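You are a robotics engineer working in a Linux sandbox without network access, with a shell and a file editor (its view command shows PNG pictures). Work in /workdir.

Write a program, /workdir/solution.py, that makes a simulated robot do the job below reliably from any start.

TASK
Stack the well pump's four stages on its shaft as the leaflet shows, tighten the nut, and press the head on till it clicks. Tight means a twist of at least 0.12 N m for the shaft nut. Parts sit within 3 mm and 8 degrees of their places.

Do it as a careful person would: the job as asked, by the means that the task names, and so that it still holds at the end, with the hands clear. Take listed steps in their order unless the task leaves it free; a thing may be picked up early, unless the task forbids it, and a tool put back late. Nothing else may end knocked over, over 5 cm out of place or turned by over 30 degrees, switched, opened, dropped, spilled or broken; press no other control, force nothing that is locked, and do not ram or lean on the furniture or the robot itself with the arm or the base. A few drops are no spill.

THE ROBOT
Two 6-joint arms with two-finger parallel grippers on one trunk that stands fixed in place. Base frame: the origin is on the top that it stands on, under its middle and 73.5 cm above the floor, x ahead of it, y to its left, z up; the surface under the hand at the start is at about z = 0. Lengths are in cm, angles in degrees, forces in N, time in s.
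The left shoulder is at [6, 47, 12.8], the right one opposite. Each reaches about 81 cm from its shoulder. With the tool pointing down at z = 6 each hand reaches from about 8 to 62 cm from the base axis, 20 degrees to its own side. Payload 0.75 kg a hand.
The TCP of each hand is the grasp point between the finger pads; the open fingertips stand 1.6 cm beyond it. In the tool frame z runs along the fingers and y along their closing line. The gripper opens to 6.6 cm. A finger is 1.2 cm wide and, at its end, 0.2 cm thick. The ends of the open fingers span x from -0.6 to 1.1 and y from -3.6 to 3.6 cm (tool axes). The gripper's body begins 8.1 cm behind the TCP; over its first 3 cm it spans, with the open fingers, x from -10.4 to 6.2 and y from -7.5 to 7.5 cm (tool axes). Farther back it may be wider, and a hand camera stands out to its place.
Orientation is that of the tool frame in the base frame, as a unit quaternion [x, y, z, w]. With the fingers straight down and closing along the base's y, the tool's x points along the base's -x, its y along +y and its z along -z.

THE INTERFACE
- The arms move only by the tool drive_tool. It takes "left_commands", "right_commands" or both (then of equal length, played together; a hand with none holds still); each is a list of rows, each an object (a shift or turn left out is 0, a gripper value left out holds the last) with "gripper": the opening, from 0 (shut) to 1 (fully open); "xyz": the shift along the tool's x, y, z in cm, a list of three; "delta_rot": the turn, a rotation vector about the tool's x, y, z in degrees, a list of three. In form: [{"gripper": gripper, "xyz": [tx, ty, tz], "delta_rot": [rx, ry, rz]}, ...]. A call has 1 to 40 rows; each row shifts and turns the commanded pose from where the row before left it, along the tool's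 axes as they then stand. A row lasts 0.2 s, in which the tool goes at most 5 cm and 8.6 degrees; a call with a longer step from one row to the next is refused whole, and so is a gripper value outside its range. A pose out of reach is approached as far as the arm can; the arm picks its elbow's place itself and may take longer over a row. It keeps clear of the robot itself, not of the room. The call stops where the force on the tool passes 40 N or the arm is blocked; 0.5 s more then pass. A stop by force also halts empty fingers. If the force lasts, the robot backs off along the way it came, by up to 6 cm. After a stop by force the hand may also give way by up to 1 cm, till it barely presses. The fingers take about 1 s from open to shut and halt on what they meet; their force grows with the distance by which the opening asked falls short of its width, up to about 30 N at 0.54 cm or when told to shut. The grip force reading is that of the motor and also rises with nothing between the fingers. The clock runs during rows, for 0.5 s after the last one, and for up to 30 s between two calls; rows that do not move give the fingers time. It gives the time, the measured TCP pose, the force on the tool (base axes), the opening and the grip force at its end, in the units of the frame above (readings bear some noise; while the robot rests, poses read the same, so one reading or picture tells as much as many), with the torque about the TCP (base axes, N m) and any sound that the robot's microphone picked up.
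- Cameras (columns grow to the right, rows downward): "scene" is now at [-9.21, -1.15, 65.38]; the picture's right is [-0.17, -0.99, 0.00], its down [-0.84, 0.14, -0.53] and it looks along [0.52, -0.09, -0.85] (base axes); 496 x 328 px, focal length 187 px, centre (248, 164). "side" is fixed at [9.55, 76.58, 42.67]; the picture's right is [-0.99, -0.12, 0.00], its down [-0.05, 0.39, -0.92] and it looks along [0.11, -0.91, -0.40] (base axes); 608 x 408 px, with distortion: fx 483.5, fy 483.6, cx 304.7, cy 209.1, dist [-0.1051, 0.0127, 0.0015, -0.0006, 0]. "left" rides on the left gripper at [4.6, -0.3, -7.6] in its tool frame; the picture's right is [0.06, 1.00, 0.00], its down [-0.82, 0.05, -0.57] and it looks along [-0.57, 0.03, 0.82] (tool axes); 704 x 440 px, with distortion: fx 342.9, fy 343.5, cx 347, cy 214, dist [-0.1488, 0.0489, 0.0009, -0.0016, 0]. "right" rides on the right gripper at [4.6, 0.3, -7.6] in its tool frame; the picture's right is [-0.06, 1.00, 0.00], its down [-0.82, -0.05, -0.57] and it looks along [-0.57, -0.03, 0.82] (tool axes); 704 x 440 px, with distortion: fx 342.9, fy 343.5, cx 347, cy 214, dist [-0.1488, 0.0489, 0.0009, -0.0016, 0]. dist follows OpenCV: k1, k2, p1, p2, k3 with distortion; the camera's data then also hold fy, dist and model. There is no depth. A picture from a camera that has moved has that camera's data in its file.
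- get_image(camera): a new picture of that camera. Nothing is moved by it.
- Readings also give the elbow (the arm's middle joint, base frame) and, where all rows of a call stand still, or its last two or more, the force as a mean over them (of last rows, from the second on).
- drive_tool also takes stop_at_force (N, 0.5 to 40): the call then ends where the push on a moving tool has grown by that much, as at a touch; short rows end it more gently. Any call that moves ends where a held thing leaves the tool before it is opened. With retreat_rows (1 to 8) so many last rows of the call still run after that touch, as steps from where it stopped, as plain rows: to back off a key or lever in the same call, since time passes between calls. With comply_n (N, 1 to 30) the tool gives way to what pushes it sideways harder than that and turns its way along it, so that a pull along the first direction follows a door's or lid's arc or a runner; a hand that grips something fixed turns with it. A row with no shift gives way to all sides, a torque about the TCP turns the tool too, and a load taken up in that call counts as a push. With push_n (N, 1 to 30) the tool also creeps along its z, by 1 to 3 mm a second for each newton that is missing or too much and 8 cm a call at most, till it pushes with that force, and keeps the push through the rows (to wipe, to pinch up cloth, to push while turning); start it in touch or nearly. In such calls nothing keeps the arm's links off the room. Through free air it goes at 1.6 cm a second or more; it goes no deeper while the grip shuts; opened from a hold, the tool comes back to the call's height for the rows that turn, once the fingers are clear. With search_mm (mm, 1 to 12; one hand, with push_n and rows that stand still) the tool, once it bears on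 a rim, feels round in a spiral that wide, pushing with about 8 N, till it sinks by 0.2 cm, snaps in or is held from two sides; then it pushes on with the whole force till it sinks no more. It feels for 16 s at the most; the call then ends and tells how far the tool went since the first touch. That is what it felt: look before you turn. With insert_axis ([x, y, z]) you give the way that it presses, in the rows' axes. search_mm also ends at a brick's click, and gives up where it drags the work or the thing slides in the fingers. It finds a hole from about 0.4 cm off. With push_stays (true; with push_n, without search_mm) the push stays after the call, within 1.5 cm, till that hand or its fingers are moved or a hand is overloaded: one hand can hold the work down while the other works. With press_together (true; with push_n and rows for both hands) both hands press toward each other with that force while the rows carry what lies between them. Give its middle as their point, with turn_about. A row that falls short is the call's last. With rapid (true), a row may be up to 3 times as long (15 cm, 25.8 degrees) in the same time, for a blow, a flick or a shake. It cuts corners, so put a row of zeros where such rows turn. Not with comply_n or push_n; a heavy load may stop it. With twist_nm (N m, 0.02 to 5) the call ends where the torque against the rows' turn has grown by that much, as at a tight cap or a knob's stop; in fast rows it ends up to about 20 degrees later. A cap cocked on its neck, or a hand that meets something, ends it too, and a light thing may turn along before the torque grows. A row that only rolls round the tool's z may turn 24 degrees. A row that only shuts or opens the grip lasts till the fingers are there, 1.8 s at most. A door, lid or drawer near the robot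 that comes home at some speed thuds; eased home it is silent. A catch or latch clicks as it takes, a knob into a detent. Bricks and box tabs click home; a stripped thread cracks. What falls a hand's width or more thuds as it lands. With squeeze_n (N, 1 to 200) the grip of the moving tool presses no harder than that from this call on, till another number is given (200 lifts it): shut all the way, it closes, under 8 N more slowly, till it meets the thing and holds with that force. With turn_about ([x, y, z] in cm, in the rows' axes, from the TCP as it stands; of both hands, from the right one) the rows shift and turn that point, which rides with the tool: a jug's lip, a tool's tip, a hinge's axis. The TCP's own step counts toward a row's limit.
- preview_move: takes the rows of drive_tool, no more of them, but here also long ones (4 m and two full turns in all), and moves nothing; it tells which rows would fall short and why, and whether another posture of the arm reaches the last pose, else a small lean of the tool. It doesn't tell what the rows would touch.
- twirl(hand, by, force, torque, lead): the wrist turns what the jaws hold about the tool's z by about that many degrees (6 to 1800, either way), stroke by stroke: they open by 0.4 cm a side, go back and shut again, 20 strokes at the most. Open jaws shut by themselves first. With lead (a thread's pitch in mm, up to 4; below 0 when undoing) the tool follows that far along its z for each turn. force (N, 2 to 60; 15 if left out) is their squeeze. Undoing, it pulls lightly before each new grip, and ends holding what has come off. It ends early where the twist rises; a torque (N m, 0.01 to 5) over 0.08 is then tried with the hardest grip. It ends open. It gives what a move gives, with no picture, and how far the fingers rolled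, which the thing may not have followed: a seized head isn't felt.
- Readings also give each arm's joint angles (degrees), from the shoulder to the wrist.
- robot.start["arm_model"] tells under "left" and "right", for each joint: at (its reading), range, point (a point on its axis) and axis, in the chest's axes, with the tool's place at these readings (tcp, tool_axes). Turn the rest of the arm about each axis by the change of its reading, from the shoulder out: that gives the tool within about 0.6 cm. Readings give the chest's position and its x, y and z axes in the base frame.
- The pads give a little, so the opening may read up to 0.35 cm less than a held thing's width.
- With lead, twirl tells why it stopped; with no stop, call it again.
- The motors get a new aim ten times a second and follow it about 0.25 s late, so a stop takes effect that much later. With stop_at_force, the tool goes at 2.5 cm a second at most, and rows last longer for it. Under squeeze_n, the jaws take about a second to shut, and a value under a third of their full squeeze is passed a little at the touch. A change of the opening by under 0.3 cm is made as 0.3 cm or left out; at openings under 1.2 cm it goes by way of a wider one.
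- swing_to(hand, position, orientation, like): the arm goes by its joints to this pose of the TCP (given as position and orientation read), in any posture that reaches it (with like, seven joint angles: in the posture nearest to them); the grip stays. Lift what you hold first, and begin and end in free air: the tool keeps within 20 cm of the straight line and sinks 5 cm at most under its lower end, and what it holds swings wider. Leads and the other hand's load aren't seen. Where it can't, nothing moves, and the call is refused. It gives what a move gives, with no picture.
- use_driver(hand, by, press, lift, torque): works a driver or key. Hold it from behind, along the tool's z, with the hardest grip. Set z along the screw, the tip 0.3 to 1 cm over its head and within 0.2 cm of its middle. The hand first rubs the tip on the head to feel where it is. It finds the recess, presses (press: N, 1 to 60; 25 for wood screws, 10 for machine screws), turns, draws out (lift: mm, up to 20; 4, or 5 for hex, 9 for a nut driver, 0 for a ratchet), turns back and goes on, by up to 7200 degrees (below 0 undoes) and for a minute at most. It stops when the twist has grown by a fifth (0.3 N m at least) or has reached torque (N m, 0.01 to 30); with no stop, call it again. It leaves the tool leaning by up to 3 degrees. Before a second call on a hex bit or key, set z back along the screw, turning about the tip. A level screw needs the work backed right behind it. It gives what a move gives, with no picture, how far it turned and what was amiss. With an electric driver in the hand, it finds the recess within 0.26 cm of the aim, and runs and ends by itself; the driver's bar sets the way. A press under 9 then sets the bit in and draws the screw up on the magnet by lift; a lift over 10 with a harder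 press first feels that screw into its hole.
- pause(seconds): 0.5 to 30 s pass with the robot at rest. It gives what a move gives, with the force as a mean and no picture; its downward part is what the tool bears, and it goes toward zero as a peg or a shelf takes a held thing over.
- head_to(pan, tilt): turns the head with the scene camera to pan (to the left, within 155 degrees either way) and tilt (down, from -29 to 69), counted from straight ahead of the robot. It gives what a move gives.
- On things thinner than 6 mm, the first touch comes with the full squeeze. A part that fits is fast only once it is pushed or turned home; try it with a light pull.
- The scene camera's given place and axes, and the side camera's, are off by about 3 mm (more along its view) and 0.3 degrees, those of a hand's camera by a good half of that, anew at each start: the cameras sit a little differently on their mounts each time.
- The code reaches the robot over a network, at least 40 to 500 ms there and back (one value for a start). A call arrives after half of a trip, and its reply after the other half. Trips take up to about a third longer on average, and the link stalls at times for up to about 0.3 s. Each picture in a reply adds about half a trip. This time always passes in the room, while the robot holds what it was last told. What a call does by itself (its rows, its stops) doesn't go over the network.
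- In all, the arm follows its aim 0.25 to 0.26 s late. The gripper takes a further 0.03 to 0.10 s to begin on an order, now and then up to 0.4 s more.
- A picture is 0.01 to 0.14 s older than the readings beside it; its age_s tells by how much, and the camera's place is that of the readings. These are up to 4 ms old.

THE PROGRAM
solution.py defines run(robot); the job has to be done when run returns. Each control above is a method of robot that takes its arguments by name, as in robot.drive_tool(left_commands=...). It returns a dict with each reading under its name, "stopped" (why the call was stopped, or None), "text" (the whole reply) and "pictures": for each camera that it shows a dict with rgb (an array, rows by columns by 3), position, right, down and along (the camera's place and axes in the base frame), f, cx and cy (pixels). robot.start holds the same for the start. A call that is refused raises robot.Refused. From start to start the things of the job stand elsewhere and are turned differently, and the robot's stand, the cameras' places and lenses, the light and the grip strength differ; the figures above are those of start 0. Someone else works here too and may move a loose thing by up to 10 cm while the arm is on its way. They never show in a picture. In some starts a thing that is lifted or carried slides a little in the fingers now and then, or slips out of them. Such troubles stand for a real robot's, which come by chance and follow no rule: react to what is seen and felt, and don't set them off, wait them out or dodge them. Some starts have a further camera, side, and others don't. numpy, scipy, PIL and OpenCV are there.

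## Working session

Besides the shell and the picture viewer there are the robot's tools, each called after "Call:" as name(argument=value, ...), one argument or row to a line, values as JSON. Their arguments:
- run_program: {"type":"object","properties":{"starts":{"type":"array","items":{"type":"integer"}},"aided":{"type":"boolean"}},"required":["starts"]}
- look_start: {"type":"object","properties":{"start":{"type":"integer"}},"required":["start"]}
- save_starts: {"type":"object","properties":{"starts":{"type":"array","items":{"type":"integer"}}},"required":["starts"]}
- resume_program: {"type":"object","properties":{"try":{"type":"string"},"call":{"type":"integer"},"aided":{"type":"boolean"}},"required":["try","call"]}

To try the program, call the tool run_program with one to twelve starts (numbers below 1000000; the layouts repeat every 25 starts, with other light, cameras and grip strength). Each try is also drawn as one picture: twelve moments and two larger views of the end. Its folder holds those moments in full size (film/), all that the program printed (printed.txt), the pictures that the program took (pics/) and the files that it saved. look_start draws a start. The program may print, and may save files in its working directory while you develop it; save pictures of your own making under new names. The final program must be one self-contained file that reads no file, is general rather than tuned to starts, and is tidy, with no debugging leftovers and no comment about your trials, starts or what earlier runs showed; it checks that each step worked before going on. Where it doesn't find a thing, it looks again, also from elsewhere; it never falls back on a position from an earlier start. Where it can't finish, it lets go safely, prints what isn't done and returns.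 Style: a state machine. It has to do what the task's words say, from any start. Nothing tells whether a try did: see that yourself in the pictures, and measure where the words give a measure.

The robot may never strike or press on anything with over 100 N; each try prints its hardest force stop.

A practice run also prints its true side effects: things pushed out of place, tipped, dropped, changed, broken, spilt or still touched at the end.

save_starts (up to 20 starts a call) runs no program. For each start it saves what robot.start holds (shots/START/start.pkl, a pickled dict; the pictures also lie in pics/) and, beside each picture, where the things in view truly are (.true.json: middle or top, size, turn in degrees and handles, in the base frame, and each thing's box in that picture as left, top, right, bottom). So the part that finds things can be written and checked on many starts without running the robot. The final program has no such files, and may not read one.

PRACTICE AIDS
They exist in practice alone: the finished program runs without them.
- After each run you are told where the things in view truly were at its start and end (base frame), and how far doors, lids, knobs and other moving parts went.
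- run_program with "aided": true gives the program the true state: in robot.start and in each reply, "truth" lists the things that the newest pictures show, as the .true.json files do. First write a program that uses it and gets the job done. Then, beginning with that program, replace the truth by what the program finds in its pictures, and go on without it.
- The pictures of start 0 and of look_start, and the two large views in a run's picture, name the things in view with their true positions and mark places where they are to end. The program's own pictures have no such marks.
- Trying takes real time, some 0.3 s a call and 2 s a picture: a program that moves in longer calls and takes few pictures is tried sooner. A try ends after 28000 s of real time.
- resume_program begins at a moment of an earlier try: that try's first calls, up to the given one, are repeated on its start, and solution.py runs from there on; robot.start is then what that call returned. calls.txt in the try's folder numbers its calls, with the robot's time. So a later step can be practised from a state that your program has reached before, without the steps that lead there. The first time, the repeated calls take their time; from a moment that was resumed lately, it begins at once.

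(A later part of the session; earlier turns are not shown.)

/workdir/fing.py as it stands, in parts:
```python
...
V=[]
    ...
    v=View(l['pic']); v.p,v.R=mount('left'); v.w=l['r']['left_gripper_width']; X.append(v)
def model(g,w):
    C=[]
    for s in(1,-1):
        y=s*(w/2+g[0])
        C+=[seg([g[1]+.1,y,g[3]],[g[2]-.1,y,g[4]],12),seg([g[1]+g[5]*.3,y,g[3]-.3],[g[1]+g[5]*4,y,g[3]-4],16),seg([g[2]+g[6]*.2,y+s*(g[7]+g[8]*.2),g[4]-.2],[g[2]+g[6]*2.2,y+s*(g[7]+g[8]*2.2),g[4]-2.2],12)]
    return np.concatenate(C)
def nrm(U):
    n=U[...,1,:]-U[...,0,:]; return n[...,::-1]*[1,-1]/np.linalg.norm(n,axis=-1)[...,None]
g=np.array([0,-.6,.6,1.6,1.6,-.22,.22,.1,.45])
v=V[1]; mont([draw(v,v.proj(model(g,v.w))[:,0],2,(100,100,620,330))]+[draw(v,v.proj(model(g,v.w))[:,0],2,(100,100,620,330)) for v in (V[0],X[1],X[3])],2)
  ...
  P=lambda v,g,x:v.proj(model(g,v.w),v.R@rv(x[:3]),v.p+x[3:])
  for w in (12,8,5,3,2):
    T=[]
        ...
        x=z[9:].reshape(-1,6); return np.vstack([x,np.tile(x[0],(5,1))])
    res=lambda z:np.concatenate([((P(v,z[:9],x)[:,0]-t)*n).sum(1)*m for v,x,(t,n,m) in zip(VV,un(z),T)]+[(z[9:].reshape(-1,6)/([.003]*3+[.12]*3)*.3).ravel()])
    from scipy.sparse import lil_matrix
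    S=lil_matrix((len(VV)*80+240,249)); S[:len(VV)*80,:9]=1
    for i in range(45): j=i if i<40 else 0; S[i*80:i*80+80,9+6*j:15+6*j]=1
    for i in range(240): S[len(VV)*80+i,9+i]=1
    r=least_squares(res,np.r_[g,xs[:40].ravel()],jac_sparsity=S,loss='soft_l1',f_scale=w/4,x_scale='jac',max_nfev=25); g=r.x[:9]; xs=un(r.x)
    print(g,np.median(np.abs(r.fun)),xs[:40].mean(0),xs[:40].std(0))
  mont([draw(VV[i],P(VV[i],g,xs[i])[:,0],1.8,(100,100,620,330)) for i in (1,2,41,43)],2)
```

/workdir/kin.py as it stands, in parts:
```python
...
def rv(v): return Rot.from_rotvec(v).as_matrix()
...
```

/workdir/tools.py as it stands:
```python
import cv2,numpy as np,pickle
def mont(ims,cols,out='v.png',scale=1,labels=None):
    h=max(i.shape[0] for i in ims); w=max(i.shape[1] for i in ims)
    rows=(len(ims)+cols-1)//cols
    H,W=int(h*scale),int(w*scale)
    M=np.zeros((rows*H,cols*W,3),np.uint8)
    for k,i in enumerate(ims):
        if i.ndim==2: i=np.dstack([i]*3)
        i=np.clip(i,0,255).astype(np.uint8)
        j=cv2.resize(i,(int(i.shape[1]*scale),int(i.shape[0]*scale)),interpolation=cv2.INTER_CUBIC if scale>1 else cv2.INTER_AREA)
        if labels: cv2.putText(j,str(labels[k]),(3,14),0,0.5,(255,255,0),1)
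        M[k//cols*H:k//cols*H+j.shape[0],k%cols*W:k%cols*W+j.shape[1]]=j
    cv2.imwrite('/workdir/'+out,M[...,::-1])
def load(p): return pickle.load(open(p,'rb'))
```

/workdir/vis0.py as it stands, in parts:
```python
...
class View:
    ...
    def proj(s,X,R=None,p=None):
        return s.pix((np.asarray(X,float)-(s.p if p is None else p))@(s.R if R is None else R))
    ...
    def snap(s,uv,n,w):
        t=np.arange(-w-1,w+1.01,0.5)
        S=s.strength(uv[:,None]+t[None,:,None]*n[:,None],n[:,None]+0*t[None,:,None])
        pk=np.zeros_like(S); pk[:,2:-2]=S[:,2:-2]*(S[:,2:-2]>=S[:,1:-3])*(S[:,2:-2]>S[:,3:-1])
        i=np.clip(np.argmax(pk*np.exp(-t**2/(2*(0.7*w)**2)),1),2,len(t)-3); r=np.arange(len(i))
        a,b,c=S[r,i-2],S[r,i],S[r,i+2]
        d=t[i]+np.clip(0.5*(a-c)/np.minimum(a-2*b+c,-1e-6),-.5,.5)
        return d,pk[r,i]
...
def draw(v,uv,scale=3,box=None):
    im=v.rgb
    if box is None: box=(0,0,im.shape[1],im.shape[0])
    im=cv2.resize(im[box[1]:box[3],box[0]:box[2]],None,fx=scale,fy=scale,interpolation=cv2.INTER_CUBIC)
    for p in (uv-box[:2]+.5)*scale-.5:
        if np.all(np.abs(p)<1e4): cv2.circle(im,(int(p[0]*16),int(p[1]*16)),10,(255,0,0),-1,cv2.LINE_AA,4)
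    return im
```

View /workdir/v.png

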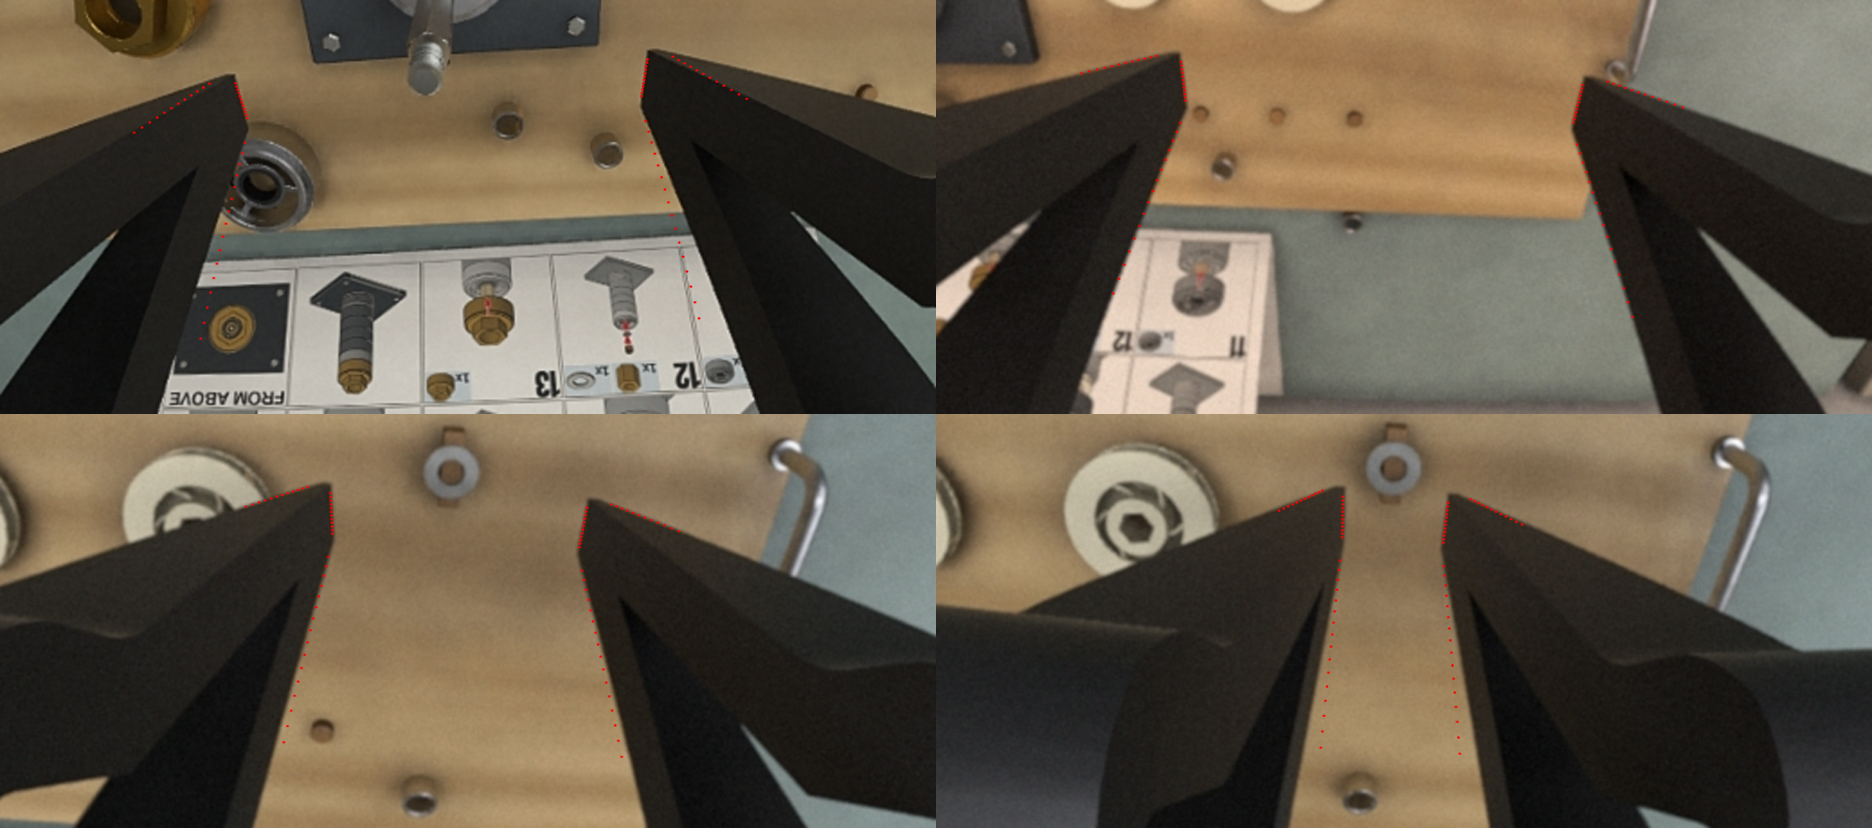

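```bash
cd /workdir; python3 - <<'E'
import re
s=open('fing.py').read()
a=s.index('def model'); b=s.index('def nrm')
s=s[:a]+'''def model(g,w):
    C=[]
    for s in(1,-1):
        P=g.reshape(4,3)+[0,w/2,0]; P=P*[1,s,1]
        for a,b,n in((0,1,12),(1,2,16),(0,3,12)):
            d=(P[b]-P[a]); d/=np.linalg.norm(d); C.append(seg(P[a]+.15*d,P[b]-.1*d,n))
    return np.concatenate(C)
'''+s[b:]
s=s.replace('g=np.array([0,-.6,.6,1.6,1.6,-.22,.22,.1,.45])','''v=V[1]
def bp(uv,y):
    n=cv2.undistortPoints(np.array([[uv]],float),np.array([[v.f[0],0,v.c[0]],[0,v.f[1],v.c[1]],[0,0,1]]),v.k)[0,0]; d=v.R@np.r_[n,1]; return v.p+d*(y-v.p[1])/d[1]
for uv,y in(((230.6,141.7),-3.3),((237.8,170.6),-3.3),((193.3,330),-3.3),((460,127.8),3.3),((456,159),3.3),((526.7,330),3.3),((100,184.4),-4.8),((620,181),4.8)): print(bp(uv,y))
A=(bp((230.6,141.7),-3.3)+bp((460,127.8),3.3))/2; B=(bp((237.8,170.6),-3.3)+bp((456,159),3.3))/2; C=(bp((193.3,330),-3.3)+bp((526.7,330),3.3))/2; D=(bp((100,184.4),-4.8)+bp((620,181),4.8))/2
g=np.r_[A,B,C,D]; g[[1,4,7]]=0; g[10]=1.5; g00=g.copy()''')
s=s.replace('z[9:]','z[12:]').replace('z[:9]','z[:12]').replace('r.x[:9]','r.x[:12]').replace('249','252').replace(':9]=1',':12]=1').replace('9+6*j:15+6*j','12+6*j:18+6*j').replace('9+i]','12+i]').replace('(12,8,5,3,2)','(10,6,4,2,2)')
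s=s.replace('*.3).ravel()])','*.3).ravel(),(z[:12]-g00)*2])').replace('len(VV)*80+240,','len(VV)*80+252,').replace("    for i in range(240)","    S[-12:,:12]=1\n    for i in range(240)").replace('xs[:40].mean(0),xs[:40].std(0)','xs[:40].mean(0)*[57,57,57,1,1,1],xs[:40].std(0)*[57,57,57,1,1,1]').replace('1.8,(100,100,620,330)','1.2,(100,100,620,330)')
open('fing.py','w').write(s)
E
python3 fing.py
```

```text
[ 0.986 -3.3    1.5  ]
[ 0.049 -3.3    1.489]
[-1.118 -3.3   -3.358]
[0.968 3.3   1.629]
[-0.04   3.3    1.663]
[-0.774  3.3   -3.921]
[ 1.771 -4.8   -2.081]
[ 1.74   4.8   -2.891]
[ 0.79   0.034  1.665 -0.014 -0.035  1.504 -1.758  0.359 -4.365  0.996  0.316  1.903] 0.1659148462882135 [ 0.148  0.035  0.208  0.038 -0.006 -0.009] [1.097 0.939 0.737 0.169 0.174 0.205]
[ 0.791  0.001  1.588 -0.106  0.001  1.604 -2.259  0.588 -4.485  2.765  3.103  4.073] 0.16778398899486713 [ 0.157 -0.034  0.213 -0.005  0.006 -0.003] [1.039 1.247 0.78  0.192 0.244 0.196]
[ 0.765 -0.004  1.568 -0.101 -0.001  1.588 -1.998  0.533 -3.614  1.693  1.209  2.407] 0.07658532642182798 [ 0.173  0.078  0.146  0.001 -0.015 -0.009] [0.997 0.991 0.6   0.187 0.195 0.194]
[ 0.73  -0.009  1.553 -0.12  -0.002  1.584 -1.332  0.345 -1.892  1.68   1.264  2.49 ] 0.05911396019514907 [ 0.118  0.013  0.15   0.    -0.004 -0.009] [0.596 0.438 0.557 0.148 0.124 0.186]
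[ 0.76  -0.005  1.561 -0.115 -0.002  1.579 -1.711  0.449 -2.913  1.667  1.187  2.366] 0.048983197076455265 [ 0.068 -0.024  0.137  0.008  0.004 -0.006] [0.402 0.464 0.522 0.129 0.132 0.183]
```

View /workdir/v.png

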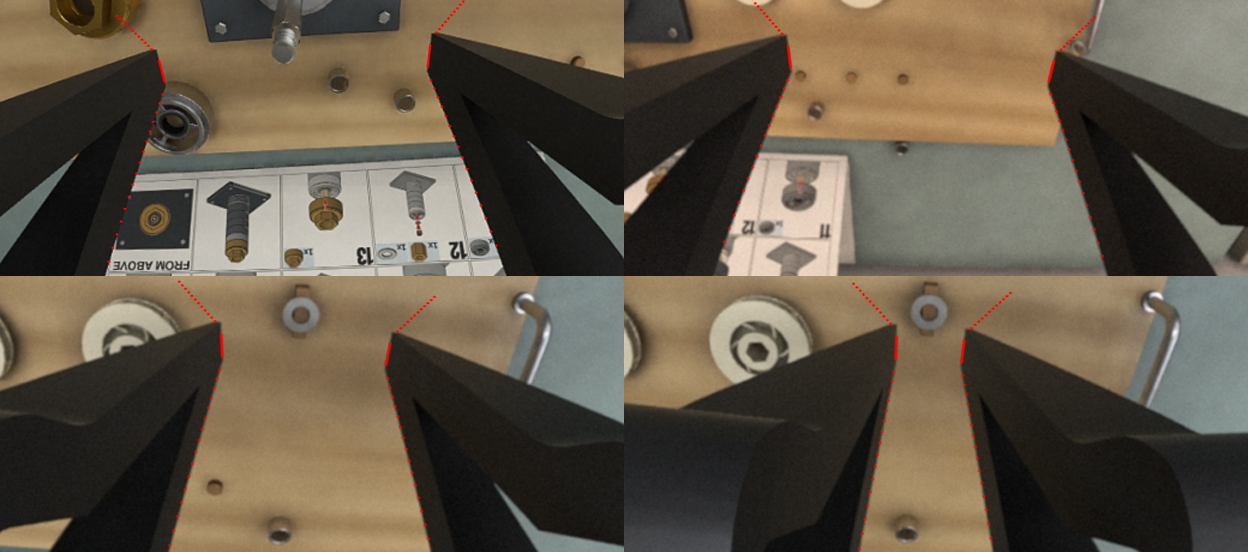

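```bash
cd /workdir; python3 - <<'E'
from tools import *; from vis0 import *
from scipy.optimize import least_squares
np.set_printoptions(precision=3,suppress=True,linewidth=200)
exec(open('fing.py').read().split('def model')[0].split('\n',3)[3])
def nrm(U):
    n=U[...,1,:]-U[...,0,:]; return n[...,::-1]*[1,-1]/np.linalg.norm(n,axis=-1)[...,None]
def model(g,w):
    C=[]
    for s in(1,-1):
        P=(g.reshape(5,3)+[0,w/2,0])*[1,s,1]
        for a,b,n in((0,1,12),(1,2,16),(3,4,12)):
            d=(P[b]-P[a]); d/=np.linalg.norm(d); C.append(seg(P[a]+.15*d,P[b]-.1*d,n))
    return np.concatenate(C)
g0=np.array([.76,0,1.57,-.12,0,1.58,-1.71,.45,-2.9, .8,.2,1.5,1.55,1.5,-2.0]); g=g0.copy()
VV=V+X; N=len(V); xs=np.zeros((len(VV),6)); sig=np.array([.003]*3+[.13]*3)
P=lambda v,g,x:v.proj(model(g,v.w),v.R@rv(x[:3]),v.p+x[3:])
for it,w in enumerate((12,10,8,6,4,3,3,2,2,2,2,2)):
    T=[]
    for i,v in enumerate(VV):
        U=P(v,g,xs[i]); n=nrm(U); d,s=v.snap(U[:,0],n,w); T.append((U[:,0]+d[:,None]*n,n,s>.02))
    R=lambda i,g,x:((P(VV[i],g,x)[:,0]-T[i][0])*T[i][1]).sum(1)*T[i][2]
    for i in range(N):
        I=[i]+(list(range(N,len(VV))) if i==0 else [])
        xs[I]=least_squares(lambda z:np.r_[np.concatenate([R(j,g,z*sig) for j in I]),z*.7],xs[i]/sig,loss='soft_l1',f_scale=w/4,max_nfev=6).x*sig
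    xs-=xs[:N].mean(0)
    r=least_squares(lambda g:np.r_[np.concatenate([R(i,g,xs[i])*(3 if i>=N else 1) for i in range(len(VV))]),(g-g0)*10],g,loss='soft_l1',f_scale=w/4,max_nfev=5); g=r.x
print(g.reshape(5,3),np.median(np.abs(r.fun)),xs[:N].std(0)*[57,57,57,1,1,1],xs[:N:2].mean(0),xs[1:N:2].mean(0))
mont([draw(VV[i],P(VV[i],g,xs[i])[:,0],1,(100,100,620,330)) for i in (1,2,N+1,N+3)],2)
E
```

```text
[[ 0.761  0.025  1.669]
 [-0.168  0.017  1.664]
 [-1.813  0.471 -2.877]
 [ 0.835  0.315  1.526]
 [ 1.551  1.76  -1.978]] 0.32468574666368494 [0.328 0.135 0.204 0.136 0.111 0.18 ] [-0.001  0.002  0.     0.023 -0.037 -0.019] [ 0.001 -0.002 -0.    -0.023  0.037  0.019]
```

View /workdir/v.png

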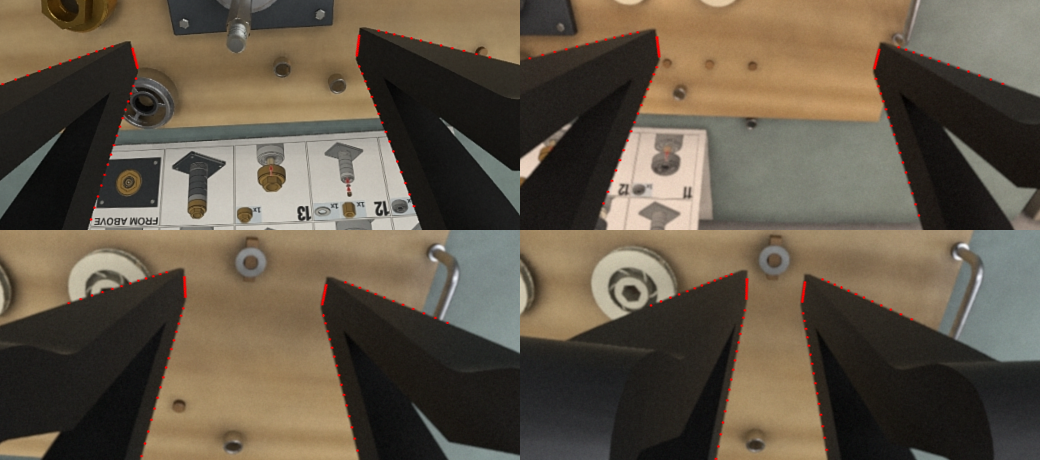

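```bash
cd /workdir; cat > fing2.py <<'E'
from tools import *; from vis0 import *
np.set_printoptions(precision=3,suppress=True,linewidth=200)
exec(open('fing.py').read().split('def model')[0].split('\n',3)[3])
def nrm(U):
    n=U[...,1,:]-U[...,0,:]; return n[...,::-1]*[1,-1]/np.linalg.norm(n,axis=-1)[...,None]
def model(g,w):
    C=[]
    for s in(1,-1):
        P=(g.reshape(5,3)+[0,w/2,0])*[1,s,1]
        for a,b,n in((0,1,12),(1,2,16),(3,4,12)):
            d=(P[b]-P[a]); d/=np.linalg.norm(d); C.append(seg(P[a]+.15*d,P[b]-.1*d,n))
    return np.concatenate(C)
g0=np.array([.76,0,1.6,-.15,0,1.6,-1.8,.45,-2.9, .83,.3,1.5,1.55,1.76,-2.0]); g=g0.copy()
VV=V+X; N=len(V); xs=np.zeros((N,6)); sig=np.array([.003]*3+[.13]*3)
P=lambda v,z:v.proj(model(z[:15],v.w),v.R@rv(z[15:18]),v.p+z[18:])
for it,w in enumerate((12,12,10,8,6,4,3,3,2,2,2,2,2)):
    n=15+6*N; H=np.zeros((n,n)); b=np.zeros(n); RR=[]
    for i,v in enumerate(VV):
        j=i if i<N else 0; z=np.r_[g,xs[j]]; U=P(v,z); nn=nrm(U); d,s=v.snap(U[:,0],nn,w)
        J=np.array([((P(v,z+1e-5*e)-U)[:,0]*nn).sum(1)/1e-5 for e in np.eye(21)]).T
        W=(s>.02)/(1+(d/(w/4))**2)/.5**2*(4 if i>=N else 1); I=np.r_[0:15,15+6*j:21+6*j]
        H[np.ix_(I,I)]+=J.T@(J*W[:,None]); b[I]+=J.T@(W*d); RR.append(d)
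    S=np.r_[[.3]*15,np.tile(sig,N)]; H+=np.diag(1/S**2); b-=np.r_[g-g0,xs.ravel()]/S**2
    dz=np.linalg.solve(H,b); g+=dz[:15]; xs+=dz[15:].reshape(N,6)
RR=np.array(RR); print(g.reshape(5,3),np.median(np.abs(RR)),xs.std(0)*[57,57,57,1,1,1],xs[::2].mean(0),xs[1::2].mean(0)); print(np.median(RR,0)[::4]); print(np.median(np.abs(RR),1))
E
python3 fing2.py
```

```text
[[ 0.757  0.     1.6  ]
 [-0.138 -0.004  1.601]
 [-1.789  0.458 -2.899]
 [ 0.853  0.276  1.495]
 [ 1.561  1.753 -2.   ]] 0.06995503430451552 [0.08  0.147 0.141 0.137 0.113 0.175] [-0.     0.003  0.001  0.017 -0.028 -0.021] [-0.    -0.002  0.    -0.018  0.048  0.021]
[-0.004  0.007  0.009 -0.012  0.008 -0.015 -0.017 -0.024  0.013 -0.01  -0.027 -0.017 -0.028  0.01   0.014  0.     0.003 -0.048 -0.03  -0.013]
[0.107 0.073 0.077 0.063 0.05  0.069 0.091 0.054 0.077 0.049 0.112 0.101 0.065 0.057 0.048 0.07  0.067 0.075 0.051 0.085 0.052 0.068 0.053 0.072 0.087 0.097 0.078 0.081 0.068 0.086 0.056 0.063 0.067
 0.078 0.083 0.066 0.054 0.059 0.061 0.064 0.057 0.083 0.063 0.096 0.059 0.115 0.067 0.062 0.088 0.076 0.061 0.067 0.046 0.056 0.055 0.083 0.057 0.067 0.101 0.062 0.509 0.059 0.05  0.054 0.079 0.059
 0.056 0.084 0.06  0.082 0.059 0.043 0.057 0.077 0.05  0.068 0.068 0.069 0.055 0.051 0.124 0.099 0.171 0.089 0.095]
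```

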